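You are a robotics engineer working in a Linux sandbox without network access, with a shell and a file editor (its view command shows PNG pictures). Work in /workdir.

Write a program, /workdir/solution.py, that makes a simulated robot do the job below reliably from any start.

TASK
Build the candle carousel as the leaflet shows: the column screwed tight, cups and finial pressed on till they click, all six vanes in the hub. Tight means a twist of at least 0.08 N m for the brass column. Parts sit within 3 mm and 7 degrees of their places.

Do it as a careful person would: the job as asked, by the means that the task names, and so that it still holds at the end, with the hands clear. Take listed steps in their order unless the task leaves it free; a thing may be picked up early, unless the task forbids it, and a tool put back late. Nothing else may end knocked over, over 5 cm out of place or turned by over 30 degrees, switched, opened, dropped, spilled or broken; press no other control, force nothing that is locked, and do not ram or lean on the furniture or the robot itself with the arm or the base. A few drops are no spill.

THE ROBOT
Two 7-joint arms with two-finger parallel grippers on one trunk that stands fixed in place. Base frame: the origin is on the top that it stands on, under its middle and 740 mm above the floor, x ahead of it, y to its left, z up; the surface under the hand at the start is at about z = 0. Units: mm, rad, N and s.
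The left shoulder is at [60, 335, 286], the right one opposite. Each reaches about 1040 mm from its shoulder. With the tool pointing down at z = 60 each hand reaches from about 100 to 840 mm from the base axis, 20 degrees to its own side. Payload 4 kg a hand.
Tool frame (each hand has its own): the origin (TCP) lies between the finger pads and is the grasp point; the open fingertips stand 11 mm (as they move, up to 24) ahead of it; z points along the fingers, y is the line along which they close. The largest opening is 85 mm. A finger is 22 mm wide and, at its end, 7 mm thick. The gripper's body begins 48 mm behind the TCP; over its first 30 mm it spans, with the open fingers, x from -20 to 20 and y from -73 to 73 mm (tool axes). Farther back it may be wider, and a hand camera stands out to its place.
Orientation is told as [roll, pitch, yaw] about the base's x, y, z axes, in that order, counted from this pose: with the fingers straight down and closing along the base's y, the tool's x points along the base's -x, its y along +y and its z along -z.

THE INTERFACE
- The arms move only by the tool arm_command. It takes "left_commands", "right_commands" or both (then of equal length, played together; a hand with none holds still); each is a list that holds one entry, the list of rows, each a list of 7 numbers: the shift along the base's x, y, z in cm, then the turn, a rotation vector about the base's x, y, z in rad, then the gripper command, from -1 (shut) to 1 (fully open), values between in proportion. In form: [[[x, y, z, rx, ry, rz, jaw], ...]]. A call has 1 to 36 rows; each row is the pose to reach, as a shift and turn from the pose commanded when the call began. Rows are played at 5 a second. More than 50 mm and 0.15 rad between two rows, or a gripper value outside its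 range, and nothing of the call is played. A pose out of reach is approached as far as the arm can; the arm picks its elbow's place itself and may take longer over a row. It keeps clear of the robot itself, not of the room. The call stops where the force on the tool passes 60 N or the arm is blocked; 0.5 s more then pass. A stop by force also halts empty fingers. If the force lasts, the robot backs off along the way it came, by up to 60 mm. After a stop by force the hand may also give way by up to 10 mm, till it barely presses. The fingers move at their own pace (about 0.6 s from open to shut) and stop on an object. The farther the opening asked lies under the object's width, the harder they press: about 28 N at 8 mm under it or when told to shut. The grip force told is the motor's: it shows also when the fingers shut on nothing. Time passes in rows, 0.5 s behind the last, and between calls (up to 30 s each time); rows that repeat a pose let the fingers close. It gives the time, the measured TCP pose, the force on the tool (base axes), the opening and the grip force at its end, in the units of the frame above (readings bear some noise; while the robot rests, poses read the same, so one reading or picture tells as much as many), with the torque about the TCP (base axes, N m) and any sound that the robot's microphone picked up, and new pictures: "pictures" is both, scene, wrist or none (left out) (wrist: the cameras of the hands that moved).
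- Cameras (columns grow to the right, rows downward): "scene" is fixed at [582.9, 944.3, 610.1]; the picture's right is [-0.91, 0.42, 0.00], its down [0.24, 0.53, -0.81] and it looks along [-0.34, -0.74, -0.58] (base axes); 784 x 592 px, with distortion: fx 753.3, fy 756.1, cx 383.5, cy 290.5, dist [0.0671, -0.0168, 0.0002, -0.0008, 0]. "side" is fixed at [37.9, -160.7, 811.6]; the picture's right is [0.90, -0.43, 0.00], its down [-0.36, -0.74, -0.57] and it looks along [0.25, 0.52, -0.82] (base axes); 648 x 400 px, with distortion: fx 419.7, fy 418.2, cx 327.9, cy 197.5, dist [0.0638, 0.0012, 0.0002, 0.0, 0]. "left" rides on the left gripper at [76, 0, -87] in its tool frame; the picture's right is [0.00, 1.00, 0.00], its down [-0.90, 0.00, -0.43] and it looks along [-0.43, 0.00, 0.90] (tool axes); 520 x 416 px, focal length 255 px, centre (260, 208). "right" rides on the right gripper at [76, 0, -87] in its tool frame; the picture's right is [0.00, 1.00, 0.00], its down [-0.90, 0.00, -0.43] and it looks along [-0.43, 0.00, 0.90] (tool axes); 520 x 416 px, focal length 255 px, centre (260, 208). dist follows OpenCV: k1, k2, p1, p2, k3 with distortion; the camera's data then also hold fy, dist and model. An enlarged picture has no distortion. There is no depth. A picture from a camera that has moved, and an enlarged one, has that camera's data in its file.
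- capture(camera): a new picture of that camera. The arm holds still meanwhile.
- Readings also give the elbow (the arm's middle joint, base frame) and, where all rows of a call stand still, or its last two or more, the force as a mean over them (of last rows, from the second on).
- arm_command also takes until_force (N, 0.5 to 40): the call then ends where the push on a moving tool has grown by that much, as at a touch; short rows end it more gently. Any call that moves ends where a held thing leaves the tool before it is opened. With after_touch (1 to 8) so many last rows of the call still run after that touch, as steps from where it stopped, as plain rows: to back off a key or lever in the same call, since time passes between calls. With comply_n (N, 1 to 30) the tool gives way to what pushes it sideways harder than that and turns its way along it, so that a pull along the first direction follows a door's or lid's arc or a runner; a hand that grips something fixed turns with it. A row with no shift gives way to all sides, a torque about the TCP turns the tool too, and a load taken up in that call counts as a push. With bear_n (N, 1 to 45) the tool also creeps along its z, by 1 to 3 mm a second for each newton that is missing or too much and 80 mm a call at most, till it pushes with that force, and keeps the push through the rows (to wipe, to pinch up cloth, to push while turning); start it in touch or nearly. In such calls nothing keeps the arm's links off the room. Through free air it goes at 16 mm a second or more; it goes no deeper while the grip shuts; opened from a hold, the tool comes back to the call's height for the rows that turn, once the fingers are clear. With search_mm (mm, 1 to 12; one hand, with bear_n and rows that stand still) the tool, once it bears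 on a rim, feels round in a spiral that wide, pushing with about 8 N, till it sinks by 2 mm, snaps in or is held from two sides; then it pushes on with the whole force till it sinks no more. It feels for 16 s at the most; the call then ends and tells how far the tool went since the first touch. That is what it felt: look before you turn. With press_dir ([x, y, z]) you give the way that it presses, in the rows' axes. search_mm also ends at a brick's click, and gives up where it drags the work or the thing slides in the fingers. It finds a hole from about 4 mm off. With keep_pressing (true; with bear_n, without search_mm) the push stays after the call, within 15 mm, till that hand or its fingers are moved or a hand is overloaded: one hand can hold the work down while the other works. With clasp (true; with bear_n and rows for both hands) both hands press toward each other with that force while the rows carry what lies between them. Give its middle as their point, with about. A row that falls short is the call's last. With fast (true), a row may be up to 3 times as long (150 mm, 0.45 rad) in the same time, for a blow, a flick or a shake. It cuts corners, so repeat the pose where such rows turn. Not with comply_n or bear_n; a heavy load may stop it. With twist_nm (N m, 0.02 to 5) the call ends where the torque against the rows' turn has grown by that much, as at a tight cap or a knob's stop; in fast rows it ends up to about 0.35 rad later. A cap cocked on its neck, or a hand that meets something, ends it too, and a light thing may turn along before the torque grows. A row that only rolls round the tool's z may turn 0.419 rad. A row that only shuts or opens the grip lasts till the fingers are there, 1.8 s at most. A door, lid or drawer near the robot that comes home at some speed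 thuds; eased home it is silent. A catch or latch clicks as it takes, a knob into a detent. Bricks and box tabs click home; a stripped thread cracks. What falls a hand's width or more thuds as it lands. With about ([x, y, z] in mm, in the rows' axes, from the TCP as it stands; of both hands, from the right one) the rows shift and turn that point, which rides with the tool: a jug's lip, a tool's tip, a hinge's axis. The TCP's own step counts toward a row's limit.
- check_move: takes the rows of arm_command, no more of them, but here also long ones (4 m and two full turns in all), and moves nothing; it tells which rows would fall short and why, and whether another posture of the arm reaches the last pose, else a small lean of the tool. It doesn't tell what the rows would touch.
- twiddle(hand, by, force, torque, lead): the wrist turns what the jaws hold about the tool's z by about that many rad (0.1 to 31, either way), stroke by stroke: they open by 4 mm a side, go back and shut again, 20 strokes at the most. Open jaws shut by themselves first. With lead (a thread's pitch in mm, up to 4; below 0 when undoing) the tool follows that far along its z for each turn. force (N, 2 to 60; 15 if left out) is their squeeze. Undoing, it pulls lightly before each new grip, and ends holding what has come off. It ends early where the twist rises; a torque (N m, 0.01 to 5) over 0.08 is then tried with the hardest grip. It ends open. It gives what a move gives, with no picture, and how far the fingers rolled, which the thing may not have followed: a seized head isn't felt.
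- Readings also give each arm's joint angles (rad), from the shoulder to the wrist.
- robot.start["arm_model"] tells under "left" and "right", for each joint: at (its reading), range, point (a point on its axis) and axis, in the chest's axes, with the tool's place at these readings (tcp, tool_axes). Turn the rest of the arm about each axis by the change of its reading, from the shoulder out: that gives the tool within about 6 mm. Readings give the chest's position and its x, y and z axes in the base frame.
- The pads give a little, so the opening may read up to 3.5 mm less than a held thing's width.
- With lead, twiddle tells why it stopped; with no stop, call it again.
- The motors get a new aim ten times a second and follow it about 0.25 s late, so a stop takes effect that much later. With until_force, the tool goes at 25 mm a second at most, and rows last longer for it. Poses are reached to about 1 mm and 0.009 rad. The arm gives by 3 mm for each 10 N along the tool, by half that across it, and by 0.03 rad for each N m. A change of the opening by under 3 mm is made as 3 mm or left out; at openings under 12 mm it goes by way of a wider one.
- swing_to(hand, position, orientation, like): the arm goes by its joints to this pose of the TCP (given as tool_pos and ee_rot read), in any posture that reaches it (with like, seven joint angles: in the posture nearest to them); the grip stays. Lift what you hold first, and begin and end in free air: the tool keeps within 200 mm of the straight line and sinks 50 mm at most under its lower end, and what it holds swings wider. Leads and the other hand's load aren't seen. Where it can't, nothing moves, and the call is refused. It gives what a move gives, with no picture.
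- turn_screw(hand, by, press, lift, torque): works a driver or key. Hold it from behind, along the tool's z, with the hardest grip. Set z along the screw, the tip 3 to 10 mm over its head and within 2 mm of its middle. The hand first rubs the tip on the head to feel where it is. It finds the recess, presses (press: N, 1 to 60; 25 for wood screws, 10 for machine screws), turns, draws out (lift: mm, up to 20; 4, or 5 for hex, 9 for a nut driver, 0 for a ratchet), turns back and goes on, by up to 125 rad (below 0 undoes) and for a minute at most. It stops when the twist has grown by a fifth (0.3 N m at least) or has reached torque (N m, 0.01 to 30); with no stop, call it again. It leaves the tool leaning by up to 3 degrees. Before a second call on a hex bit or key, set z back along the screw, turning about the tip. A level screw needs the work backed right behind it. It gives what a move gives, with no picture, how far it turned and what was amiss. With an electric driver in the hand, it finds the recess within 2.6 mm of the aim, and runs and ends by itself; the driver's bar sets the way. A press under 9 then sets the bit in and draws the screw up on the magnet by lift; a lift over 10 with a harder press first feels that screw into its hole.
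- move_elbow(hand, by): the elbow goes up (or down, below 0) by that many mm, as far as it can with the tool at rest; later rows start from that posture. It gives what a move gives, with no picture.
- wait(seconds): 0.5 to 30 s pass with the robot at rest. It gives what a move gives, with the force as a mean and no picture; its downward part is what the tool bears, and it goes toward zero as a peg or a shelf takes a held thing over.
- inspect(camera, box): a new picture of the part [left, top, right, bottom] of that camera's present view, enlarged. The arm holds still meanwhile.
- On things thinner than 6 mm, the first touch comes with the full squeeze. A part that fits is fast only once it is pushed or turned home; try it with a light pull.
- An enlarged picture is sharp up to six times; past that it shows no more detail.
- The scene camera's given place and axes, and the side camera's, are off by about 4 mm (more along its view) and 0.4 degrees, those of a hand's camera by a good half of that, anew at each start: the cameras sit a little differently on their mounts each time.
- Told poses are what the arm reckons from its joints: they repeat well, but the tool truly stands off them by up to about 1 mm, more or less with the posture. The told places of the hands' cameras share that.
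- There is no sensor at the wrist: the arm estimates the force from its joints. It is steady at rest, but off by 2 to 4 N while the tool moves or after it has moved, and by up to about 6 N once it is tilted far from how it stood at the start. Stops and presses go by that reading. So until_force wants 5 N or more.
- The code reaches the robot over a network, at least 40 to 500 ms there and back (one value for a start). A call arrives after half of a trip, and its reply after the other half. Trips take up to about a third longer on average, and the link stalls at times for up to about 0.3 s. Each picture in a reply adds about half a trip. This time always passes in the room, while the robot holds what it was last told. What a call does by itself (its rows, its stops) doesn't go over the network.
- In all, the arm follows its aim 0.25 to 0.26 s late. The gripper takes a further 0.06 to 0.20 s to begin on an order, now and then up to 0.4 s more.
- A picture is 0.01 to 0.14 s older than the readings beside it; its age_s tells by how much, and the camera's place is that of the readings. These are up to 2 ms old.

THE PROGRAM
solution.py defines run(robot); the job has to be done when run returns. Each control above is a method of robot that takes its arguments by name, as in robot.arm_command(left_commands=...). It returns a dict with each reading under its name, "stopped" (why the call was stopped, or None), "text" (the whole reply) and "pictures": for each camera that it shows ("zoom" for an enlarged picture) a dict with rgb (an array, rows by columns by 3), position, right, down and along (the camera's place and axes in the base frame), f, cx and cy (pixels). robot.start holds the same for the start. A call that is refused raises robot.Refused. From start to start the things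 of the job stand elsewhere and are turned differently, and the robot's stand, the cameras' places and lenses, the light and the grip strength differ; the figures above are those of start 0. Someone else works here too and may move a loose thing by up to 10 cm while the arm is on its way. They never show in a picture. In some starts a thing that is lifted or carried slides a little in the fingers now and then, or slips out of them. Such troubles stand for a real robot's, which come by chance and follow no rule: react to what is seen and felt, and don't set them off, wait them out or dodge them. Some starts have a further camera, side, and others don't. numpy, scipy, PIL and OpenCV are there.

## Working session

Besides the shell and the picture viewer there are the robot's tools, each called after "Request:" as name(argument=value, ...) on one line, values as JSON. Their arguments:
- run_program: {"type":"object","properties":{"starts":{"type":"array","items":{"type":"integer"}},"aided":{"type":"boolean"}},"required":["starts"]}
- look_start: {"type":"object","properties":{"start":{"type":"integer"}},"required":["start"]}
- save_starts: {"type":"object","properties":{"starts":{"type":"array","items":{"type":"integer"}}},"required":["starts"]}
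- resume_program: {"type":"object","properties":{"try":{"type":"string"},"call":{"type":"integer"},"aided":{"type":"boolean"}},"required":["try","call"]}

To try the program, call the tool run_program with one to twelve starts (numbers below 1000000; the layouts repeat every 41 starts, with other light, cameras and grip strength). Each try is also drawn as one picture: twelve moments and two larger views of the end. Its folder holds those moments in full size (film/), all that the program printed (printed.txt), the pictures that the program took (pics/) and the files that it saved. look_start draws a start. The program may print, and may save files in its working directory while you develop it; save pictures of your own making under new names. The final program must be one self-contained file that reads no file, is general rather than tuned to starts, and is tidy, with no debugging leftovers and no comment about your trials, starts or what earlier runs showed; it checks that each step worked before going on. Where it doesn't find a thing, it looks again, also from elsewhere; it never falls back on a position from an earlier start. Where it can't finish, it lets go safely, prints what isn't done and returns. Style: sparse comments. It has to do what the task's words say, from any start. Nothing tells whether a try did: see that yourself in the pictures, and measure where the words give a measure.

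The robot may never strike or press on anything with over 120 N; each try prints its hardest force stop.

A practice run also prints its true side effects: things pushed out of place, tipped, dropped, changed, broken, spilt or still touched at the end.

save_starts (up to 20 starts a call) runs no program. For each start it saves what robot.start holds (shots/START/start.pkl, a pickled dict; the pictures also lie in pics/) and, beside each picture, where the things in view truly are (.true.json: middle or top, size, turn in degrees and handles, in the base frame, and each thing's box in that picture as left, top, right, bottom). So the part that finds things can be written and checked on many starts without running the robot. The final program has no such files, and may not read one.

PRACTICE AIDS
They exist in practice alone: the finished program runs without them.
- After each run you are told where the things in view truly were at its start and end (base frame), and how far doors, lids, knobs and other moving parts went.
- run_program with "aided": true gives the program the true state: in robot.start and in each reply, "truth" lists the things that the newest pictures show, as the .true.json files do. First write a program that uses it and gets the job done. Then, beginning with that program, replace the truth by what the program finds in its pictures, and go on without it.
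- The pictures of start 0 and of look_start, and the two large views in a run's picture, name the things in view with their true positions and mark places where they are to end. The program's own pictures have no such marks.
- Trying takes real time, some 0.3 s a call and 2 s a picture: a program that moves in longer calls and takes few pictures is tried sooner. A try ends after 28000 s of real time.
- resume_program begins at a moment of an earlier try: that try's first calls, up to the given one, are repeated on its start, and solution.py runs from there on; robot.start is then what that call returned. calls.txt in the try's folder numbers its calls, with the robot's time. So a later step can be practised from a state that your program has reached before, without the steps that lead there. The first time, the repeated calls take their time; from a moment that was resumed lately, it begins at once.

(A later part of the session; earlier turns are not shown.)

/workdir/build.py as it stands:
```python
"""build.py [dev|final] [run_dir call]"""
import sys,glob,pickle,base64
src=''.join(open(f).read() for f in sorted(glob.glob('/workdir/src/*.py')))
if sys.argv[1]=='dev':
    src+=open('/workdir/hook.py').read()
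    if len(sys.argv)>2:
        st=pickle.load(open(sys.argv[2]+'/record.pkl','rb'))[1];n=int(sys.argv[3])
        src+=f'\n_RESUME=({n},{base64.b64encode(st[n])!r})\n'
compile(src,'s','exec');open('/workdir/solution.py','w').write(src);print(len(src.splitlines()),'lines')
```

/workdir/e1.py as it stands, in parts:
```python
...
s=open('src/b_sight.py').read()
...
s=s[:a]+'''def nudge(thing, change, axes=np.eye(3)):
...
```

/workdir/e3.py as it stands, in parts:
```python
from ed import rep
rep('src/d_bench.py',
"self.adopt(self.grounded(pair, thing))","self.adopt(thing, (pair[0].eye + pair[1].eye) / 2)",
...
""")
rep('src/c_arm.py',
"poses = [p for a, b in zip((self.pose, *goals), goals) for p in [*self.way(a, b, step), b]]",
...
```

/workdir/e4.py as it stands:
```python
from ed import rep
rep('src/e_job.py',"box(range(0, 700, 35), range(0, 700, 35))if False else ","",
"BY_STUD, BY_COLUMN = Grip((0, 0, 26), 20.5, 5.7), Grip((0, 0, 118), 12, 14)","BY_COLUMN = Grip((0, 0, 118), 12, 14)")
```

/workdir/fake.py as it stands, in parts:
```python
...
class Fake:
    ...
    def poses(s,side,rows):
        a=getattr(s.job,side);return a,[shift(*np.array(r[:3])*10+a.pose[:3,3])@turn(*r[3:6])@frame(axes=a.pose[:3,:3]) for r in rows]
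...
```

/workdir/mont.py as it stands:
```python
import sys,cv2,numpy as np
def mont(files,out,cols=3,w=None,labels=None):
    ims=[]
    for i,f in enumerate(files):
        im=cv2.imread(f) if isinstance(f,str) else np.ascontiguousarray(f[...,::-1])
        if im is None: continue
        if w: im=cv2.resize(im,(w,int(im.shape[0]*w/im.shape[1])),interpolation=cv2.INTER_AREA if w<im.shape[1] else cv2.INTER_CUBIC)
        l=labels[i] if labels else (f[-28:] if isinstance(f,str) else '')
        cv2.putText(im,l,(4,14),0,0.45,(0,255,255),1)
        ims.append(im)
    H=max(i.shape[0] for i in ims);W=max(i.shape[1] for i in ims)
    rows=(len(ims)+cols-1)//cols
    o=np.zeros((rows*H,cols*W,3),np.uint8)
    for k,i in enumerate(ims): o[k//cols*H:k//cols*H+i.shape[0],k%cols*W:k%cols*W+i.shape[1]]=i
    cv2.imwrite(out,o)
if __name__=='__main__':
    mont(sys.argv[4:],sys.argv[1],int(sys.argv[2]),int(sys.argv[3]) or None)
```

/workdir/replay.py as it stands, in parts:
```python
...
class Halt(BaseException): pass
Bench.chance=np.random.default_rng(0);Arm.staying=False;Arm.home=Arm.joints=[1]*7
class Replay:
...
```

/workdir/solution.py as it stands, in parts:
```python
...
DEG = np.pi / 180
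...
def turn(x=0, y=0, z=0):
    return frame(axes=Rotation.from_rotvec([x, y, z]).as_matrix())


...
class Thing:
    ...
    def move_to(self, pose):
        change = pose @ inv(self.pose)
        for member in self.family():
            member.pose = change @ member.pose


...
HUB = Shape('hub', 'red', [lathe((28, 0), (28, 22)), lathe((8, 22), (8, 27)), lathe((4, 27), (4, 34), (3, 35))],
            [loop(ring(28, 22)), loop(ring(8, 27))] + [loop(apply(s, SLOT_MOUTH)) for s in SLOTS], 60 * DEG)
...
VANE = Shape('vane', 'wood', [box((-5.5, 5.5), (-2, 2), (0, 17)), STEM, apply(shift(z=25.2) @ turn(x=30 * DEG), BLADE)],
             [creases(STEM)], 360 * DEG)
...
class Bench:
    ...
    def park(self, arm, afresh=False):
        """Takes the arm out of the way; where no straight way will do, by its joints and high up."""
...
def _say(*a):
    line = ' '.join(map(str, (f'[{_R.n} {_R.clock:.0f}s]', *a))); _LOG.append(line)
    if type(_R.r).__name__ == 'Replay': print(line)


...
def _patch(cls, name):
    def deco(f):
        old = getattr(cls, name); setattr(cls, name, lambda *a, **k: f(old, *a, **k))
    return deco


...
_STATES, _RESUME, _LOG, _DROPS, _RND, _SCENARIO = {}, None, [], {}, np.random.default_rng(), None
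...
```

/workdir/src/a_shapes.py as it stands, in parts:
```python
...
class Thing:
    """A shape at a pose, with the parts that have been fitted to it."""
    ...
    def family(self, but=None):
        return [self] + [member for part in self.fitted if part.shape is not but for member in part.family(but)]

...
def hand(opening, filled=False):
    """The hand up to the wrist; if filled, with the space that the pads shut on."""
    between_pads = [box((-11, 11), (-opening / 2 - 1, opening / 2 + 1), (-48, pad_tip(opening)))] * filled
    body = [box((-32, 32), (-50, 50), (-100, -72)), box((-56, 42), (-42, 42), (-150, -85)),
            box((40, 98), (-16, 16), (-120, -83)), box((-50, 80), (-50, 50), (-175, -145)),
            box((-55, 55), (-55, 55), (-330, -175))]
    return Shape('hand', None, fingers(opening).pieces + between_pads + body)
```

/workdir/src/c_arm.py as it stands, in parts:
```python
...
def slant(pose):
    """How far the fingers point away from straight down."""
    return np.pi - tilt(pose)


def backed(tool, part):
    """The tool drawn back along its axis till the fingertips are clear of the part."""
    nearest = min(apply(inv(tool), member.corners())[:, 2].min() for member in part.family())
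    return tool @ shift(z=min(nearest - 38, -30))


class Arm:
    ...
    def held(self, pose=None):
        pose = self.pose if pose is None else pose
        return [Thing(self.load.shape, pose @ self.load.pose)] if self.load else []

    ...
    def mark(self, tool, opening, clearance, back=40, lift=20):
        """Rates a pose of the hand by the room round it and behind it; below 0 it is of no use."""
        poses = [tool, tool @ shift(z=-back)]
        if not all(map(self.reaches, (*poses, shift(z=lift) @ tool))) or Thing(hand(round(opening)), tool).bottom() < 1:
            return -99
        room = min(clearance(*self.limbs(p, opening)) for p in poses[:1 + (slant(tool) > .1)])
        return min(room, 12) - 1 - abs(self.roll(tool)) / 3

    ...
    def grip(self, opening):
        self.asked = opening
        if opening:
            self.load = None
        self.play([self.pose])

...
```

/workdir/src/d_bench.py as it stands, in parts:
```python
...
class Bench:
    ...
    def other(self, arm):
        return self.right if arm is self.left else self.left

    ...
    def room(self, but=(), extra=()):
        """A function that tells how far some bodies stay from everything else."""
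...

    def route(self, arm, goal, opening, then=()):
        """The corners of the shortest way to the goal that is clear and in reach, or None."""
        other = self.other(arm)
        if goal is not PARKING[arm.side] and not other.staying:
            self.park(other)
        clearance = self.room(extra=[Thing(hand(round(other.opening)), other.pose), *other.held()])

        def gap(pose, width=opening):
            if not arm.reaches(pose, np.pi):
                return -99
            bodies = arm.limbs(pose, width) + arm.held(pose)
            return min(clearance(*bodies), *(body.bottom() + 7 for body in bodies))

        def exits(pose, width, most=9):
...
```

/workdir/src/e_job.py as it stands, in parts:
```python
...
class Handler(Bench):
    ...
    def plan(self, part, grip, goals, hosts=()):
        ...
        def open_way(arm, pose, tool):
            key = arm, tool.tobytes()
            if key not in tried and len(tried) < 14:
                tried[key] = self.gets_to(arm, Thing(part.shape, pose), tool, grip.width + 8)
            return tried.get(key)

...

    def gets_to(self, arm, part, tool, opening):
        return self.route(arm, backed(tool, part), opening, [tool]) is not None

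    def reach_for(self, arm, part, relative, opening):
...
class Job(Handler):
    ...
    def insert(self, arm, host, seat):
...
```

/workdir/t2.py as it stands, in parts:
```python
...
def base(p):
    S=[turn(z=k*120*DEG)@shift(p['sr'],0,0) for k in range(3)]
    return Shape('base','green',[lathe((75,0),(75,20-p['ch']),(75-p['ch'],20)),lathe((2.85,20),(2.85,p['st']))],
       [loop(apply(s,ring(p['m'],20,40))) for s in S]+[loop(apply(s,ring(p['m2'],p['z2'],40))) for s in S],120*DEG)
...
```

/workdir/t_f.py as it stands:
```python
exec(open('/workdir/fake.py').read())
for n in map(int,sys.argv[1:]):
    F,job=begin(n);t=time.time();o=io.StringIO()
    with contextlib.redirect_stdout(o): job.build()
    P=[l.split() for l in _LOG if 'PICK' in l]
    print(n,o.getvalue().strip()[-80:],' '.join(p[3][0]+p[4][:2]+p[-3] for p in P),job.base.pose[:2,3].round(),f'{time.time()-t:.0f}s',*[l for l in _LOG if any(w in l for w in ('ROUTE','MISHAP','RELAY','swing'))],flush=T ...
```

```bash
cd /workdir; sed -i 's/if arm: job.lookout(arm,\*job.target);res=.ok.;break/if arm: res="ok" if job.lookout(arm,*job.target) is not None else "nolook";break/' t_r.py; sed -i 's/Arm.home=Arm.joints=\[1\]\*7/Arm.home=Arm.joints=[1]*7;Arm.clock=0/' replay.py; (timeout 280 python t_f.py 0 1 2 3 4 5 6 7 8 9 10 11 12 13 14 15 17 > /tmp/f1.txt 2>&1 &) ; timeout 280 python t_r.py VANE 0 30 > /tmp/f2.txt 2>&1; sleep 5; cut -c1-60 /tmp/f1.txt | awk '{printf "%s %s %s %s %s; ", $1,$2,$3,$4,$5}'; grep -c . /tmp/f1.txt; grep "MISHAP\|ROUTE\|RELAY" /tmp/f1.txt | cut -c1-300; cut -c1-70 /tmp/f2.txt
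```

```text
0 the carousel is built; 1 the carousel is built; 2
0 rest 1 [258. 118.] gap 13 ok 3s PICK right t90 l7 y-178  [290.5 150.
1 rest 1 [202. 185.] gap 21 ok 4s PICK right t90 l0 y-145  [293.4 167.
2 rest 0 [216. 113.] gap 15 ok 5s PICK left t90 l41 y84  [214.1 195.  
3 rest 0 [197.  82.] gap 3 ok 4s PICK right t90 l0 y-33  [404.8 281.5 
4 rest 2 [270. 144.] gap 4 ok 3s PICK right t133 l0 y-52  [287.3 277.9
5 rest 2 [226. 130.] gap 16 ok 3s PICK right t133 l30 y-161  [289.9 26
6 rest 1 [187. 207.] gap 21 ok 4s PICK right t90 l0 y-52  [293.4 167.4
7 rest 1 [161.   8.] gap 12 ok 4s PICK left t90 l0 y87  [206.6 152.6 2
8 rest 0 [219. 120.] gap 4 ok 4s PICK right t90 l0 y-67  [293.4 152.6 
9 rest 2 [120. 163.] gap 10 ok 7s PICK left t133 l37 y63  [211.  141.8
10 rest 2 [252. 183.] gap 7 ok 3s PICK right t133 l45 y-148  [286.4 17
11 rest 0 [ 89. 234.] gap 5 ok 7s PICK left t90 l52 y99  [188.5 142.7 
12 rest 0 [225. 165.] gap 5 ok 4s PICK right t90 l0 y175  [369.4 276.3
13 rest 2 [202.  95.] gap 1 ok 18s shove x x x x x x x | shove x x x x
14 rest 2 [197. 246.] gap 21 ok 3s PICK right t133 l0 y-155  [296.2 18
15 rest 2 [248. 105.] gap 16 ok 2s PICK left t133 l15 y121  [204.6 139
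16 rest 1 [220.  76.] gap 9 ok 4s PICK right t90 l0 y-161  [405.3 281.
17 rest 2 [224. 148.] gap 17 ok 5s PICK left t133 l37 y-158  [211.  14
18 rest 1 [173.  37.] gap 17 ok 4s PICK right t90 l22 y-151  [424.9 26
19 rest 1 [285. 148.] gap 5 ok 4s PICK right t90 l37 y-14  [292.8 154.
20 rest 0 [107.  -3.] gap 19 ok 3s PICK right t90 l0 y-79  [293.4 152.
21 rest 2 [ 77. 137.] gap 19 ok 3s PICK right t133 l30 y174  [289.9 26
22 rest 1 [255. 185.] gap 6 ok 5s PICK right t90 l0 y-149  [405.3 281.
23 rest 2 [116. 214.] gap 2 ok 2s PICK right t133 l0 y-88  [287.3 277.
24 rest 0 [164. 219.] gap 21 ok 5s PICK right t90 l0 y-66  [404.8 281.
25 rest 0 [239. 131.] gap 4 ok 3s PICK right t90 l0 y-32  [271.1 196. 
26 rest 1 [173. 189.] gap 1 ok 3s PICK right t90 l0 y-89  [289.3 146. 
27 rest 2 [117. 204.] gap 12 ok 3s PICK right t133 l15 y-72  [293.9 26
28 rest 2 [249. 164.] gap 17 ok 3s PICK right t133 l0 y-132  [287.3 27
29 rest 0 [255. 175.] gap 21 ok 4s PICK right t90 l0 y-151  [293.4 152
```

```bash
cd /workdir; sleep 100; cut -c1-260 /tmp/f1.txt; ps aux | grep t_f | head -3
```

```text
0 the carousel is built lco0 rcu10 lcu10 lcu10 lca30 lca0 lca0 lhu0 lfi0 rva22 rva2 rva2 rva2 rva2 rva2 [274. 264.] 46s
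1 the carousel is built lco0 rcu10 lcu10 lcu10 lca10 lca0 lca0 lhu10 lfi0 rva22 rva2 rva2 rva22 rva2 rva2 [304. 220.] 49s
2 the carousel is built lco0 rcu10 lcu10 lcu10 rca30 lca0 lca0 lhu10 lfi0 rva22 rva2 rva2 rva2 rva2 rva2 [253. 258.] 45s
3 the carousel is built lco0 rcu20 lcu10 lcu10 lca20 lca0 lca0 lhu0 lfi0 rva22 rva2 rva2 rva8 rva2 rva8 [305. 281.] 47s
4 the carousel is built lco0 rcu10 lcu10 lcu10 lca20 lca0 lca0 lhu20 lfi0 rva22 rva2 rva2 rva8 rva2 rva8 [332. 268.] 48s
root        28  0.0  0.0      0     0 ?        I<   Dec25   0:00 [kworker/R-inet_frag_wq]
agent     8282  0.0  0.0   7696  3240 ?        S    03:47   0:00 timeout 280 python t_f.py 0 1 2 3 4 5 6 7 8 9 10 11 12 13 14 15 17
```

```bash
cd /workdir; pkill -f t_f.py; cat > /tmp/e.py <<'E'
import sys;sys.path.insert(0,'/workdir');from ed import rep
rep('src/d_bench.py',"def route(self, arm, goal, opening, then=()):","def route(self, arm, goal, opening, then=(), but=()):",
"clearance = self.room(extra=[Thing(hand(round(other.opening)), other.pose), *other.held()])","clearance = self.room(but, [Thing(hand(round(other.opening)), other.pose), *other.held()])")
rep('src/e_job.py',"tried[key] = self.gets_to(arm, Thing(part.shape, pose), tool, grip.width + 8)","tried[key] = self.gets_to(arm, Thing(part.shape, pose), tool, grip.width + 8, part.family())",
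"""    def gets_to(self, arm, part, tool, opening):
        return self.route(arm, backed(tool, part), opening, [tool]) is not None
""","""    def gets_to(self, arm, part, tool, opening, but=()):
        return self.route(arm, backed(tool, part), opening, [tool], but) is not None
""")
rep('src/c_arm.py',"for p in poses[:1 + (slant(tool) > .1)])","for p in poses[:1 + bool(back)])")
E
python /tmp/e.py; (timeout 400 python t_f.py 0 1 2 3 4 5 6 7 8 9 10 11 > /tmp/f1.txt 2>&1 &) ; timeout 400 python t_f.py 12 13 14 15 17 18 19 20 21 22 23 24 > /tmp/f2.txt 2>&1; sleep 5; cat /tmp/f1.txt /tmp/f2.txt | cut -c1-220
```

```text
0 the carousel is built lco0 lba0 lcu10 lcu10 lcu10 lca0 lca0 lca0 lhu0 lfi0 rva22 rva2 rva2 rva2 rva2 rva2 [320. 240.] 25s
1 the carousel is built lco0 lba0 lcu10 lcu10 lcu10 lca0 lca0 lca0 lhu10 lfi0 rva22 rva2 rva2 rva2 rva2 rva2 [320. 240.] 25s
2 the carousel is built lco0 lba0 lcu10 lcu10 lcu10 lca0 lca0 lca0 lhu10 lfi0 rva22 rva2 rva2 rva2 rva2 rva2 [320. 248.] 24s
3 the carousel is built lco0 lba0 lcu10 lcu10 lcu10 lca0 lca0 lca0 lhu0 lfi0 rva22 rva2 rva2 rva2 rva2 rva2 [320. 248.] 23s
4 the carousel is built lco0 lba0 lcu10 lcu10 lcu10 lca0 lca0 lca0 lhu20 lfi0 rva22 rva2 rva2 rva2 rva2 rva2 [328. 248.] 24s
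5 the carousel is built lco0 lba0 lcu10 lcu10 lcu10 lca0 lca0 lca0 lhu0 lfi0 rva22 rva2 rva2 rva2 rva2 rva2 [320. 248.] 23s
6 the carousel is built lco0 lba0 lcu10 lcu10 lcu10 lca0 lca0 lca0 lhu0 lfi0 rva22 rva2 rva2 rva2 rva2 rva2 [320. 256.] 26s
7 the carousel is built lco0 lba0 lcu10 lcu10 lcu10 lca0 lca0 lca0 lhu10 lfi0 rva22 rva2 rva2 rva2 rva2 rva2 [320. 248.] 26s
8 the carousel is built lco0 lba0 lcu10 lcu10 lcu10 lca0 lca0 lca0 lhu10 lfi0 rva22 rva2 rva2 rva2 rva2 rva2 [320. 248.] 23s
9 the carousel is built lco0 lba0 lcu10 lcu10 lcu10 lca0 lca0 lca0 lhu20 lfi0 rva22 rva2 rva2 rva2 rva2 rva2 [320. 240.] 22s
10 the carousel is built lco0 lba0 lcu10 lcu10 lcu10 lca0 lca0 lca0 lhu0 lfi0 rva22 rva2 rva2 rva2 rva2 rva2 [328. 248.] 18s
11 the carousel is built lco0 lba0 lcu10 lcu10 lcu10 lca0 lca0 lca0 rhu10 lfi0 rva22 rva2 rva2 rva2 rva2 rva2 [320. 240.] 22s
12 the carousel is built lco0 lba0 lcu10 lcu10 lcu10 lca0 lca0 lca0 lhu20 lfi0 rva22 rva2 rva2 rva2 rva2 rva2 [312. 232.] 26s
13 the carousel is built lco0 lba0 lcu10 lcu10 lcu10 lca0 lca0 lca0 lhu0 lfi0 rva22 rva2 rva2 rva2 rva2 rva2 [320. 248.] 25s
14 the carousel is built lco0 lba0 lcu10 lcu10 lcu10 lca0 lca0 lca0 lhu10 lfi0 rva22 rva2 rva2 rva2 rva2 rva2 [320. 248.] 25s
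15 the carousel is built lco0 lba0 lcu10 rcu10 lcu10 lca0 lca0 lca0 lhu0 lfi0 rva22 rva2 rva2 rva2 rva2 rva2 [328. 248.] 25s
17 the carousel is built lco0 lba0 lcu10 lcu10 lcu10 lca0 lca0 lca0 lhu0 lfi0 rva22 rva2 rva2 rva2 rva2 rva2 [320. 240.] 25s
18 the carousel is built lco0 lba0 lcu10 lcu10 lcu10 lca0 lca0 lca0 lhu0 lfi0 rva22 rva2 rva2 rva2 rva2 rva2 [320. 248.] 25s
19 the carousel is built lco0 lba0 lcu10 lcu10 lcu10 lca0 lca0 lca0 lhu10 lfi0 rva22 rva2 rva2 rva2 rva2 rva2 [320. 248.] 25s
20 the carousel is built lco0 lba0 lcu10 lcu10 lcu10 lca0 lca0 lca0 lhu0 lfi0 rva22 rva2 rva2 rva2 rva2 rva2 [328. 248.] 25s
21 the carousel is built lco0 lba0 lcu10 lcu10 lcu10 lca0 lca0 lca0 lhu0 lfi0 rva22 rva2 rva2 rva2 rva2 rva2 [320. 240.] 24s
22 the carousel is built lco0 lcu10 lcu10 lcu10 lca0 lca0 lca0 lhu0 lfi0 rva22 rva2 rva2 rva2 rva2 rva2 [323. 252.] 19s
23 the carousel is built lco0 lba0 lcu10 lcu10 lcu10 lca0 lca0 lca0 lhu0 lfi0 rva22 rva2 rva2 rva2 rva2 rva2 [320. 256.] 19s
24 the carousel is built lco0 lba0 lcu10 lcu10 lcu10 lca0 lca0 lca0 lhu10 lfi0 rva22 rva2 rva2 rva2 rva2 rva2 [320. 240.] 23s
```

```bash
cd /workdir; python build.py dev; cat >> solution.py <<'E'
_DROPS = {'vane':[.3], 'cup':[.15], 'candle':[.15], 'finial':[.15], 'hub':[.15]}; _MOST=6
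_TURN = [_RND.integers(2, 9)]
@_patch(Job, 'verify')
def _(old, s, arm, part, seat):
    old(s, arm, part, seat)
    hub = [t for t in s.base.family() if t.shape is HUB]
    if part.shape is VANE and len(hub[0].fitted) - 1 == _TURN[0] < 6:
        s.park(arm); a = _RND.choice([-1, 1]) * _RND.uniform(20, 100); _TURN[0] = 99
        _say('FAKE TURN', a); hub[0].move_to(hub[0].pose @ turn(z=a * DEG))
E
cp solution.py tmp/sol024.py
```

```text
2070 lines
```

Request:
run_program(starts=[110,119,107,100,101,103,105,106], aided=true)

```text
start 110: the program ran to its end; ended at 1550 s after 888 calls; force stops 0; side effects: none; picture: runs/024_start110/film.png
truly, at the start (base frame, mm): carousel base middle [288.0, 266.0, 15.0], turned -145.0 degrees; chime candle middle [587.0, 453.0, 36.0], turned -135.0 degrees; chime candle middle [555.0, 421.0, 36.0], turned -135.0 degrees; chime candle middle [523.0, 389.0, 36.0], turned -135.0 degrees; fan hub middle [295.0, 483.0, 18.0], turned -145.0 degrees; fan vane middle [89.0, 215.0, 24.0], turned -45.0 degrees; fan vane middle [51.0, 176.0, 24.0], turned -45.0 degrees; fan vane middle [12.0, 137.0, 24.0], turned -45.0 degrees; fan vane middle [206.0, 98.0, 24.0], turned -45.0 degrees; fan vane middle [167.0, 59.0, 24.0], turned -45.0 degrees; fan vane middle [128.0, 20.0, 24.0], turned -45.0 degrees; brass column middle [468.0, 343.0, 71.0], turned -145.0 degrees; brass cup middle [402.0, 410.0, 12.0], turned -161.0 degrees; brass cup middle [443.0, 467.0, 12.0], turned -144.0 degrees; brass cup middle [537.0, 519.0, 12.0], turned -117.0 degrees; flame finial middle [407.0, 507.0, 16.0], turned -104.0 degrees
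truly, at the end (base frame, mm): carousel base middle [321.0, 256.0, 15.0], turned -105.0 degrees; chime candle middle [307.0, 310.0, 54.0], turned 169.0 degrees; chime candle middle [282.0, 216.0, 54.0], turned 175.0 degrees; chime candle middle [375.0, 241.0, 54.0], turned 50.0 degrees; fan hub middle [321.0, 256.0, 157.0], turned 158.0 degrees; fan vane middle [278.0, 221.0, 161.0], turned -142.0 degrees; fan vane middle [330.0, 201.0, 161.0], turned -82.0 degrees; fan vane middle [313.0, 310.0, 162.0], turned 98.0 degrees; fan vane middle [373.0, 235.0, 161.0], turned -22.0 degrees; fan vane middle [365.0, 290.0, 162.0], turned 38.0 degrees; fan vane middle [270.0, 276.0, 162.0], turned 158.0 degrees; brass column middle [321.0, 256.0, 91.0], turned -120.0 degrees; brass cup middle [375.0, 241.0, 27.0], turned 175.0 degrees; brass cup middle [307.0, 310.0, 27.0], turned -49.0 degrees; brass cup middle [281.0, 216.0, 27.0], turned 99.0 degrees; flame finial middle [321.0, 255.0, 182.0], turned -152.0 degrees
the candle slipped out of the fingers
the candle is not where it was
the vane slipped out of the fingers
the vane slipped out of the fingers
the vane slipped out of the fingers
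the carousel is built

start 119: the program ran to its end; ended at 1076 s after 731 calls; force stops 0; side effects: none; picture: runs/024_start119/film.png
truly, at the start (base frame, mm): carousel base middle [339.0, 239.0, 15.0], turned -147.0 degrees; chime candle middle [587.0, 453.0, 36.0], turned -135.0 degrees; chime candle middle [555.0, 421.0, 36.0], turned -135.0 degrees; chime candle middle [523.0, 389.0, 36.0], turned -135.0 degrees; fan hub middle [279.0, 453.0, 18.0], turned -158.0 degrees; fan vane middle [89.0, 215.0, 24.0], turned -45.0 degrees; fan vane middle [51.0, 176.0, 24.0], turned -45.0 degrees; fan vane middle [12.0, 137.0, 24.0], turned -45.0 degrees; fan vane middle [206.0, 98.0, 24.0], turned -45.0 degrees; fan vane middle [167.0, 59.0, 24.0], turned -45.0 degrees; fan vane middle [128.0, 20.0, 24.0], turned -45.0 degrees; brass column middle [467.0, 341.0, 71.0], turned -118.0 degrees; brass cup middle [429.0, 399.0, 12.0], turned -151.0 degrees; brass cup middle [407.0, 468.0, 12.0], turned -128.0 degrees; brass cup middle [481.0, 468.0, 12.0], turned -128.0 degrees; flame finial middle [450.0, 539.0, 16.0], turned -149.0 degrees
truly, at the end (base frame, mm): carousel base middle [340.0, 241.0, 15.0], turned -147.0 degrees; chime candle middle [365.0, 290.0, 54.0], turned 68.0 degrees; chime candle middle [284.0, 238.0, 54.0], turned -87.0 degrees; chime candle middle [371.0, 194.0, 54.0], turned -52.0 degrees; fan hub middle [340.0, 240.0, 157.0], turned 149.0 degrees; fan vane middle [388.0, 212.0, 160.0], turned -31.0 degrees; fan vane middle [293.0, 269.0, 162.0], turned 149.0 degrees; fan vane middle [341.0, 296.0, 162.0], turned 89.0 degrees; fan vane middle [292.0, 214.0, 162.0], turned -151.0 degrees; fan vane middle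 [389.0, 267.0, 161.0], turned 29.0 degrees; fan vane middle [340.0, 185.0, 161.0], turned -91.0 degrees; brass column middle [340.0, 241.0, 91.0], turned -133.0 degrees; brass cup middle [371.0, 194.0, 27.0], turned 142.0 degrees; brass cup middle [365.0, 291.0, 27.0], turned -84.0 degrees; brass cup middle [284.0, 238.0, 27.0], turned 95.0 degrees; flame finial middle [341.0, 240.0, 182.0], turned 161.0 degrees
the candle slipped out of the fingers
the vane slipped out of the fingers
the vane did not go in
the hub has turned
the carousel is built

start 107: the program ran to its end; ended at 1187 s after 759 calls; force stops 0; side effects: none; picture: runs/024_start107/film.png
truly, at the start (base frame, mm): carousel base middle [264.0, 296.0, 15.0], turned -134.0 degrees; chime candle middle [587.0, 453.0, 36.0], turned -135.0 degrees; chime candle middle [555.0, 421.0, 36.0], turned -135.0 degrees; chime candle middle [523.0, 389.0, 36.0], turned -135.0 degrees; fan hub middle [194.0, 478.0, 18.0], turned -123.0 degrees; fan vane middle [90.0, 215.0, 24.0], turned -45.0 degrees; fan vane middle [51.0, 176.0, 24.0], turned -45.0 degrees; fan vane middle [12.0, 137.0, 24.0], turned -45.0 degrees; fan vane middle [206.0, 98.0, 24.0], turned -45.0 degrees; fan vane middle [167.0, 59.0, 24.0], turned -45.0 degrees; fan vane middle [128.0, 20.0, 24.0], turned -45.0 degrees; brass column middle [452.0, 340.0, 71.0], turned -151.0 degrees; brass cup middle [413.0, 381.0, 12.0], turned -140.0 degrees; brass cup middle [465.0, 418.0, 12.0], turned -160.0 degrees; brass cup middle [412.0, 468.0, 12.0], turned -128.0 degrees; flame finial middle [378.0, 434.0, 16.0], turned -98.0 degrees
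truly, at the end (base frame, mm): carousel base middle [324.0, 239.0, 15.0], turned -115.0 degrees; chime candle middle [278.0, 207.0, 54.0], turned 127.0 degrees; chime candle middle [319.0, 295.0, 54.0], turned 160.0 degrees; chime candle middle [375.0, 216.0, 54.0], turned -20.0 degrees; fan hub middle [324.0, 239.0, 157.0], turned 155.0 degrees; fan vane middle [329.0, 184.0, 161.0], turned -86.0 degrees; fan vane middle [320.0, 294.0, 161.0], turned 95.0 degrees; fan vane middle [279.0, 207.0, 163.0], turned -145.0 degrees; fan vane middle [375.0, 215.0, 160.0], turned -25.0 degrees; fan vane middle [274.0, 263.0, 163.0], turned 155.0 degrees; fan vane middle [370.0, 271.0, 161.0], turned 35.0 degrees; brass column middle [324.0, 239.0, 91.0], turned -138.0 degrees; brass cup middle [375.0, 216.0, 27.0], turned 151.0 degrees; brass cup middle [319.0, 295.0, 27.0], turned -74.0 degrees; brass cup middle [278.0, 207.0, 27.0], turned 77.0 degrees; flame finial middle [325.0, 239.0, 182.0], turned -133.0 degrees
the cup slipped out of the fingers
the candle slipped out of the fingers
the finial did not go in
the vane slipped out of the fingers
the hub has turned
the carousel is built

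start 100: the program ran to its end; ended at 1075 s after 692 calls; force stops 0; side effects: none; picture: runs/024_start100/film.png
truly, at the start (base frame, mm): carousel base middle [268.0, 292.0, 15.0], turned -148.0 degrees; chime candle middle [587.0, 453.0, 36.0], turned -135.0 degrees; chime candle middle [555.0, 421.0, 36.0], turned -135.0 degrees; chime candle middle [523.0, 389.0, 36.0], turned -135.0 degrees; fan hub middle [364.0, 462.0, 18.0], turned -146.0 degrees; fan vane middle [89.0, 215.0, 24.0], turned -45.0 degrees; fan vane middle [51.0, 176.0, 24.0], turned -45.0 degrees; fan vane middle [12.0, 137.0, 24.0], turned -45.0 degrees; fan vane middle [206.0, 98.0, 24.0], turned -45.0 degrees; fan vane middle [167.0, 59.0, 24.0], turned -45.0 degrees; fan vane middle [128.0, 20.0, 24.0], turned -45.0 degrees; brass column middle [402.0, 216.0, 71.0], turned -162.0 degrees; brass cup middle [451.0, 350.0, 12.0], turned -99.0 degrees; brass cup middle [439.0, 493.0, 12.0], turned -121.0 degrees; brass cup middle [426.0, 594.0, 12.0], turned -125.0 degrees; flame finial middle [283.0, 552.0, 16.0], turned -102.0 degrees
truly, at the end (base frame, mm): carousel base middle [321.0, 248.0, 15.0], turned -108.0 degrees; chime candle middle [280.0, 211.0, 54.0], turned -132.0 degrees; chime candle middle [310.0, 303.0, 54.0], turned 167.0 degrees; chime candle middle [375.0, 232.0, 54.0], turned -14.0 degrees; fan hub middle [322.0, 248.0, 157.0], turned 155.0 degrees; fan vane middle [276.0, 217.0, 162.0], turned -145.0 degrees; fan vane middle [327.0, 193.0, 162.0], turned -85.0 degrees; fan vane middle [317.0, 304.0, 161.0], turned 95.0 degrees; fan vane middle [372.0, 225.0, 161.0], turned -25.0 degrees; fan vane middle [271.0, 272.0, 162.0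], turned 155.0 degrees; fan vane middle [367.0, 280.0, 160.0], turned 35.0 degrees; brass column middle [321.0, 248.0, 91.0], turned -105.0 degrees; brass cup middle [280.0, 210.0, 27.0], turned 122.0 degrees; brass cup middle [375.0, 231.0, 27.0], turned -157.0 degrees; brass cup middle [309.0, 303.0, 27.0], turned -73.0 degrees; flame finial middle [322.0, 249.0, 182.0], turned -168.0 degrees
the cup slipped out of the fingers
the vane slipped out of the fingers
the carousel is built

start 101: the program ran to its end; ended at 1357 s after 951 calls; force stops 0; side effects: none; picture: runs/024_start101/film.png
truly, at the start (base frame, mm): carousel base middle [285.0, 267.0, 15.0], turned -129.0 degrees; chime candle middle [587.0, 453.0, 36.0], turned -135.0 degrees; chime candle middle [555.0, 421.0, 36.0], turned -135.0 degrees; chime candle middle [523.0, 389.0, 36.0], turned -135.0 degrees; fan hub middle [219.0, 485.0, 18.0], turned -110.0 degrees; fan vane middle [89.0, 215.0, 24.0], turned -45.0 degrees; fan vane middle [51.0, 176.0, 24.0], turned -45.0 degrees; fan vane middle [12.0, 137.0, 24.0], turned -45.0 degrees; fan vane middle [206.0, 98.0, 24.0], turned -45.0 degrees; fan vane middle [167.0, 59.0, 24.0], turned -45.0 degrees; fan vane middle [128.0, 20.0, 24.0], turned -45.0 degrees; brass column middle [487.0, 364.0, 71.0], turned -146.0 degrees; brass cup middle [436.0, 313.0, 12.0], turned -119.0 degrees; brass cup middle [377.0, 437.0, 12.0], turned -115.0 degrees; brass cup middle [449.0, 578.0, 12.0], turned -150.0 degrees; flame finial middle [278.0, 557.0, 16.0], turned -172.0 degrees
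truly, at the end (base frame, mm): carousel base middle [320.0, 248.0, 15.0], turned -109.0 degrees; chime candle middle [278.0, 211.0, 54.0], turned 60.0 degrees; chime candle middle [309.0, 303.0, 54.0], turned 167.0 degrees; chime candle middle [373.0, 231.0, 54.0], turned -14.0 degrees; fan hub middle [320.0, 248.0, 157.0], turned -142.0 degrees; fan vane middle [372.0, 227.0, 160.0], turned -22.0 degrees; fan vane middle [269.0, 269.0, 163.0], turned 158.0 degrees; fan vane middle [328.0, 193.0, 161.0], turned -82.0 degrees; fan vane middle [364.0, 282.0, 160.0], turned 38.0 degrees; fan vane middle [277.0, 214.0, 163.0], turned -142.0 degrees; fan vane middle [313.0, 303.0, 161.0], turned 98.0 degrees; brass column middle [320.0, 248.0, 91.0], turned -141.0 degrees; brass cup middle [373.0, 230.0, 27.0], turned -169.0 degrees; brass cup middle [309.0, 303.0, 27.0], turned -43.0 degrees; brass cup middle [278.0, 211.0, 27.0], turned 52.0 degrees; flame finial middle [321.0, 248.0, 182.0], turned 127.0 degrees
the cup slipped out of the fingers
the cup is not where it was
the candle slipped out of the fingers
the left arm was stopped: stopped in row 3 (left hand): the arm was blocked (forearm on something outside); the commanded pose is now the measured one
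the hub slipped out of the fingers
the vane slipped out of the fingers
the right hand fell short
the carousel is built

start 103: the program ran to its end; ended at 990 s after 665 calls; force stops 0; side effects: none; picture: runs/024_start103/film.png
truly, at the start (base frame, mm): carousel base middle [299.0, 235.0, 15.0], turned -139.0 degrees; chime candle middle [587.0, 453.0, 36.0], turned -135.0 degrees; chime candle middle [555.0, 421.0, 36.0], turned -135.0 degrees; chime candle middle [523.0, 389.0, 36.0], turned -135.0 degrees; fan hub middle [285.0, 426.0, 18.0], turned -145.0 degrees; fan vane middle [89.0, 215.0, 24.0], turned -45.0 degrees; fan vane middle [51.0, 176.0, 24.0], turned -45.0 degrees; fan vane middle [12.0, 137.0, 24.0], turned -45.0 degrees; fan vane middle [206.0, 98.0, 24.0], turned -45.0 degrees; fan vane middle [167.0, 59.0, 24.0], turned -45.0 degrees; fan vane middle [128.0, 20.0, 24.0], turned -45.0 degrees; brass column middle [406.0, 308.0, 71.0], turned -169.0 degrees; brass cup middle [352.0, 352.0, 12.0], turned -125.0 degrees; brass cup middle [427.0, 502.0, 12.0], turned -154.0 degrees; brass cup middle [525.0, 543.0, 12.0], turned -147.0 degrees; flame finial middle [385.0, 525.0, 16.0], turned -133.0 degrees
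truly, at the end (base frame, mm): carousel base middle [322.0, 239.0, 15.0], turned -109.0 degrees; chime candle middle [280.0, 203.0, 54.0], turned -75.0 degrees; chime candle middle [312.0, 294.0, 54.0], turned 107.0 degrees; chime candle middle [375.0, 221.0, 54.0], turned -15.0 degrees; fan hub middle [323.0, 239.0, 157.0], turned 149.0 degrees; fan vane middle [322.0, 184.0, 162.0], turned -91.0 degrees; fan vane middle [323.0, 295.0, 161.0], turned 89.0 degrees; fan vane middle [370.0, 211.0, 160.0], turned -31.0 degrees; fan vane middle [274.0, 213.0, 163.0], turned -151.0 degrees; fan vane middle [275.0, 268.0, 163.0], turned 149.0 degrees; fan vane middle [371.0, 266.0, 160.0], turned 29.0 degrees; brass column middle [322.0, 239.0, 91.0], turned -154.0 degrees; brass cup middle [375.0, 221.0, 27.0], turned 175.0 degrees; brass cup middle [312.0, 294.0, 27.0], turned -63.0 degrees; brass cup middle [280.0, 203.0, 27.0], turned 54.0 degrees; flame finial middle [323.0, 239.0, 182.0], turned 177.0 degrees
something is in the way to the hub
the hub is not where it was
the finial did not go in
the vane slipped out of the fingers
the carousel is built

start 105: the program ran to its end; ended at 1161 s after 781 calls; force stops 0; side effects: none; picture: runs/024_start105/film.png
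truly, at the start (base frame, mm): carousel base middle [273.0, 294.0, 15.0], turned -126.0 degrees; chime candle middle [587.0, 453.0, 36.0], turned -135.0 degrees; chime candle middle [555.0, 421.0, 36.0], turned -135.0 degrees; chime candle middle [523.0, 389.0, 36.0], turned -135.0 degrees; fan hub middle [319.0, 458.0, 18.0], turned -139.0 degrees; fan vane middle [89.0, 215.0, 24.0], turned -45.0 degrees; fan vane middle [51.0, 176.0, 24.0], turned -45.0 degrees; fan vane middle [12.0, 137.0, 24.0], turned -45.0 degrees; fan vane middle [206.0, 98.0, 24.0], turned -45.0 degrees; fan vane middle [167.0, 59.0, 24.0], turned -45.0 degrees; fan vane middle [128.0, 20.0, 24.0], turned -45.0 degrees; brass column middle [443.0, 378.0, 71.0], turned -104.0 degrees; brass cup middle [431.0, 282.0, 12.0], turned -160.0 degrees; brass cup middle [502.0, 435.0, 12.0], turned -136.0 degrees; brass cup middle [469.0, 557.0, 12.0], turned -166.0 degrees; flame finial middle [287.0, 559.0, 16.0], turned -110.0 degrees
truly, at the end (base frame, mm): carousel base middle [322.0, 256.0, 15.0], turned -106.0 degrees; chime candle middle [281.0, 218.0, 54.0], turned -71.0 degrees; chime candle middle [309.0, 311.0, 54.0], turned 109.0 degrees; chime candle middle [376.0, 241.0, 54.0], turned 49.0 degrees; fan hub middle [322.0, 256.0, 157.0], turned 159.0 degrees; fan vane middle [365.0, 291.0, 160.0], turned 39.0 degrees; fan vane middle [330.0, 201.0, 162.0], turned -81.0 degrees; fan vane middle [314.0, 311.0, 161.0], turned 99.0 degrees; fan vane middle [270.0, 277.0, 162.0], turned 159.0 degrees; fan vane middle [374.0, 236.0, 161.0], turned -21.0 degrees; fan vane middle [279.0, 222.0, 162.0], turned -141.0 degrees; brass column middle [322.0, 256.0, 91.0], turned -95.0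 degrees; brass cup middle [375.0, 241.0, 27.0], turned -166.0 degrees; brass cup middle [309.0, 311.0, 27.0], turned 2.0 degrees; brass cup middle [281.0, 218.0, 27.0], turned -169.0 degrees; flame finial middle [323.0, 257.0, 182.0], turned -172.0 degrees
the cup is not where it was
the cup slipped out of the fingers
the vane slipped out of the fingers
the hub has turned
the carousel is built

start 106: the program ran to its end; ended at 1257 s after 723 calls; force stops 0; side effects: none; picture: runs/024_start106/film.png
truly, at the start (base frame, mm): carousel base middle [269.0, 263.0, 15.0], turned -164.0 degrees; chime candle middle [587.0, 453.0, 36.0], turned -135.0 degrees; chime candle middle [555.0, 421.0, 36.0], turned -135.0 degrees; chime candle middle [523.0, 389.0, 36.0], turned -135.0 degrees; fan hub middle [211.0, 492.0, 18.0], turned -115.0 degrees; fan vane middle [90.0, 215.0, 24.0], turned -45.0 degrees; fan vane middle [51.0, 176.0, 24.0], turned -45.0 degrees; fan vane middle [12.0, 137.0, 24.0], turned -45.0 degrees; fan vane middle [206.0, 98.0, 24.0], turned -45.0 degrees; fan vane middle [167.0, 59.0, 24.0], turned -45.0 degrees; fan vane middle [128.0, 20.0, 24.0], turned -45.0 degrees; brass column middle [362.0, 364.0, 71.0], turned -138.0 degrees; brass cup middle [414.0, 342.0, 12.0], turned -121.0 degrees; brass cup middle [430.0, 469.0, 12.0], turned -168.0 degrees; brass cup middle [410.0, 586.0, 12.0], turned -113.0 degrees; flame finial middle [305.0, 516.0, 16.0], turned -138.0 degrees
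truly, at the end (base frame, mm): carousel base middle [321.0, 247.0, 15.0], turned 136.0 degrees; chime candle middle [282.0, 207.0, 54.0], turned -70.0 degrees; chime candle middle [306.0, 301.0, 54.0], turned 171.0 degrees; chime candle middle [375.0, 233.0, 54.0], turned 50.0 degrees; fan hub middle [321.0, 247.0, 157.0], turned 157.0 degrees; fan vane middle [277.0, 214.0, 162.0], turned -143.0 degrees; fan vane middle [328.0, 192.0, 161.0], turned -83.0 degrees; fan vane middle [315.0, 302.0, 162.0], turned 97.0 degrees; fan vane middle [372.0, 225.0, 160.0], turned -23.0 degrees; fan vane middle [366.0, 281.0, 161.0], turned 37.0 degrees; fan vane middle [270.0, 269.0, 163.0], turned 157.0 degrees; brass column middle [321.0, 247.0, 91.0], turned 138.0 degrees; brass cup middle [375.0, 234.0, 27.0], turned -135.0 degrees; brass cup middle [306.0, 301.0, 27.0], turned -103.0 degrees; brass cup middle [282.0, 207.0, 27.0], turned 73.0 degrees; flame finial middle [322.0, 247.0, 182.0], turned 169.0 degrees
the vane slipped out of the fingers
the vane slipped out of the fingers
the base is not where it was
the carousel is built
```

```bash
cd /workdir; cp -r src src_v24; for s in 101 103 106; do echo == $s; grep -B7 -A3 "MISHAP\|stopped arm_command stopped.*blocked" runs/024_start$s/log.txt | grep -v "check_move\|advance\|heard\|move_elbow\|feel off\|view " | cut -c1-150 | grep -B5 -A2 "blocked\|fell short\|in the way\|not where" | head -50; done; grep -c swing_to runs/024_start*/log.txt; grep -h REFUSED runs/024_start*/log.txt
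```

```text
== 101
--
[164 327s]   confirm cup 0.88 at [371.9 230.1  28.3] err [-0.1  0.1  0.3] tilt 0.2/0 yaw -28/-169.0
[164 327s] PRESS cup
[175 341s] PICK left cup [375.1 436.8   0. ] tilt 0 lean 10 yaw -160
[180 349s]   reject cup 0.02 at [375.1 436.8  12. ] err [73.1 22.8  0. ] tilt 0.0/0 yaw -0/-114.0
[180 349s] MISHAP the cup is not where it was
[187 357s]   confirm cup 0.87 at [301.1 413.2  12. ] err [-0.9 -0.8  0. ] tilt 0.0/0 yaw -0/-114.0
--
--
[330 541s] DROP candle at [514.3 395.4 144.5]
[331 545s] MISHAP the candle slipped out of the fingers
--
[407 643s]   got 12.9
[407 643s] PUT candle [490.  455.   28.5] tilt 0 drop -0.0 lean 45
[417 655s] stopped arm_command stopped in row 3 (left hand): the arm was blocked (forearm on something outside); the comm
[418 656s] MISHAP the left arm was stopped: stopped in row 3 (left hand): the arm was blocked (forearm on something outside); the commanded pose is no
[418 656s] PUT_ASIDE 
[419 656s] PUT candle [420.  420.   28.5] tilt 0 drop -0.0 lean 45
--
[648 946s]   confirm base 0.44 at [319.7 247.9  15. ] err [-0.3 -0.1  0. ] tilt 0.0/0 yaw -19/-109.0
--
[837 1185s] RESCUE vane
[837 1185s] SHOVE vane
[846 1214s] LOOK_OVER
[852 1219s] MISHAP the right hand fell short
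[852 1219s] LOOK_OVER
== 103
[307 522s]   confirm cup 0.84 at [278.4 202.2  27. ] err [-0.6 -0.8  0. ] tilt 0.0/0 yaw -160/54.0
[314 533s]   confirm candle 0.86 at [278.8 203.6  54.6] err [-0.2 -0.4  0.6] tilt 0.3/0 yaw 60/-75.0
[316 533s] PICK left hub [284.5 424.9   0. ] tilt 0 lean 10 yaw -145
[321 540s]   confirm hub 0.85 at [285.1 425.4  17.5] err [ 0.1 -0.6 -0.5] tilt 0.0/0 yaw -25/-145.0
[326 547s] stopped arm_command stopped in row 11 (left hand): the force on the tool changed by as much as was asked; the 
[327 548s] MISHAP something is in the way to the hub
[329 548s] PICK left hub [285.1 425.4   0. ] tilt 0 lean 0 yaw -145
[332 550s]   reject hub 0.04 at [285.1 425.4  17.5] err [ 27.1 -47.6  -0.5] tilt 0.0/0 yaw -25/-144.0
[332 550s] MISHAP the hub is not where it was
[339 557s]   confirm hub 0.69 at [258.2 471.8  17.5] err [ 0.2 -1.2 -0.5] tilt 0.0/0 yaw -24/-144.0
--
== 106
--
[646 1121s]   got 15.6
[646 1121s] HAND_OVER   
[662 1153s]   MEET 0.15 [272.6 110.3 220.1] slants 45 45 shifted [0. 0. 0.] at [254.6  79.1 205. ] err [-1.4  0.1  0. ] tilt 45.5/45 yaw -89/-88.0
[671 1164s]   reject base 0.32 at [321.  246.9  15. ] err [-0.  -0.1  0. ] tilt 0.0/0 yaw -15/136.0
[671 1164s] MISHAP the base is not where it was
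runs/024_start100/log.txt:1
runs/024_start101/log.txt:1
runs/024_start103/log.txt:1
runs/024_start105/log.txt:1
runs/024_start106/log.txt:1
runs/024_start107/log.txt:2
runs/024_start110/log.txt:1
runs/024_start119/log.txt:1
```

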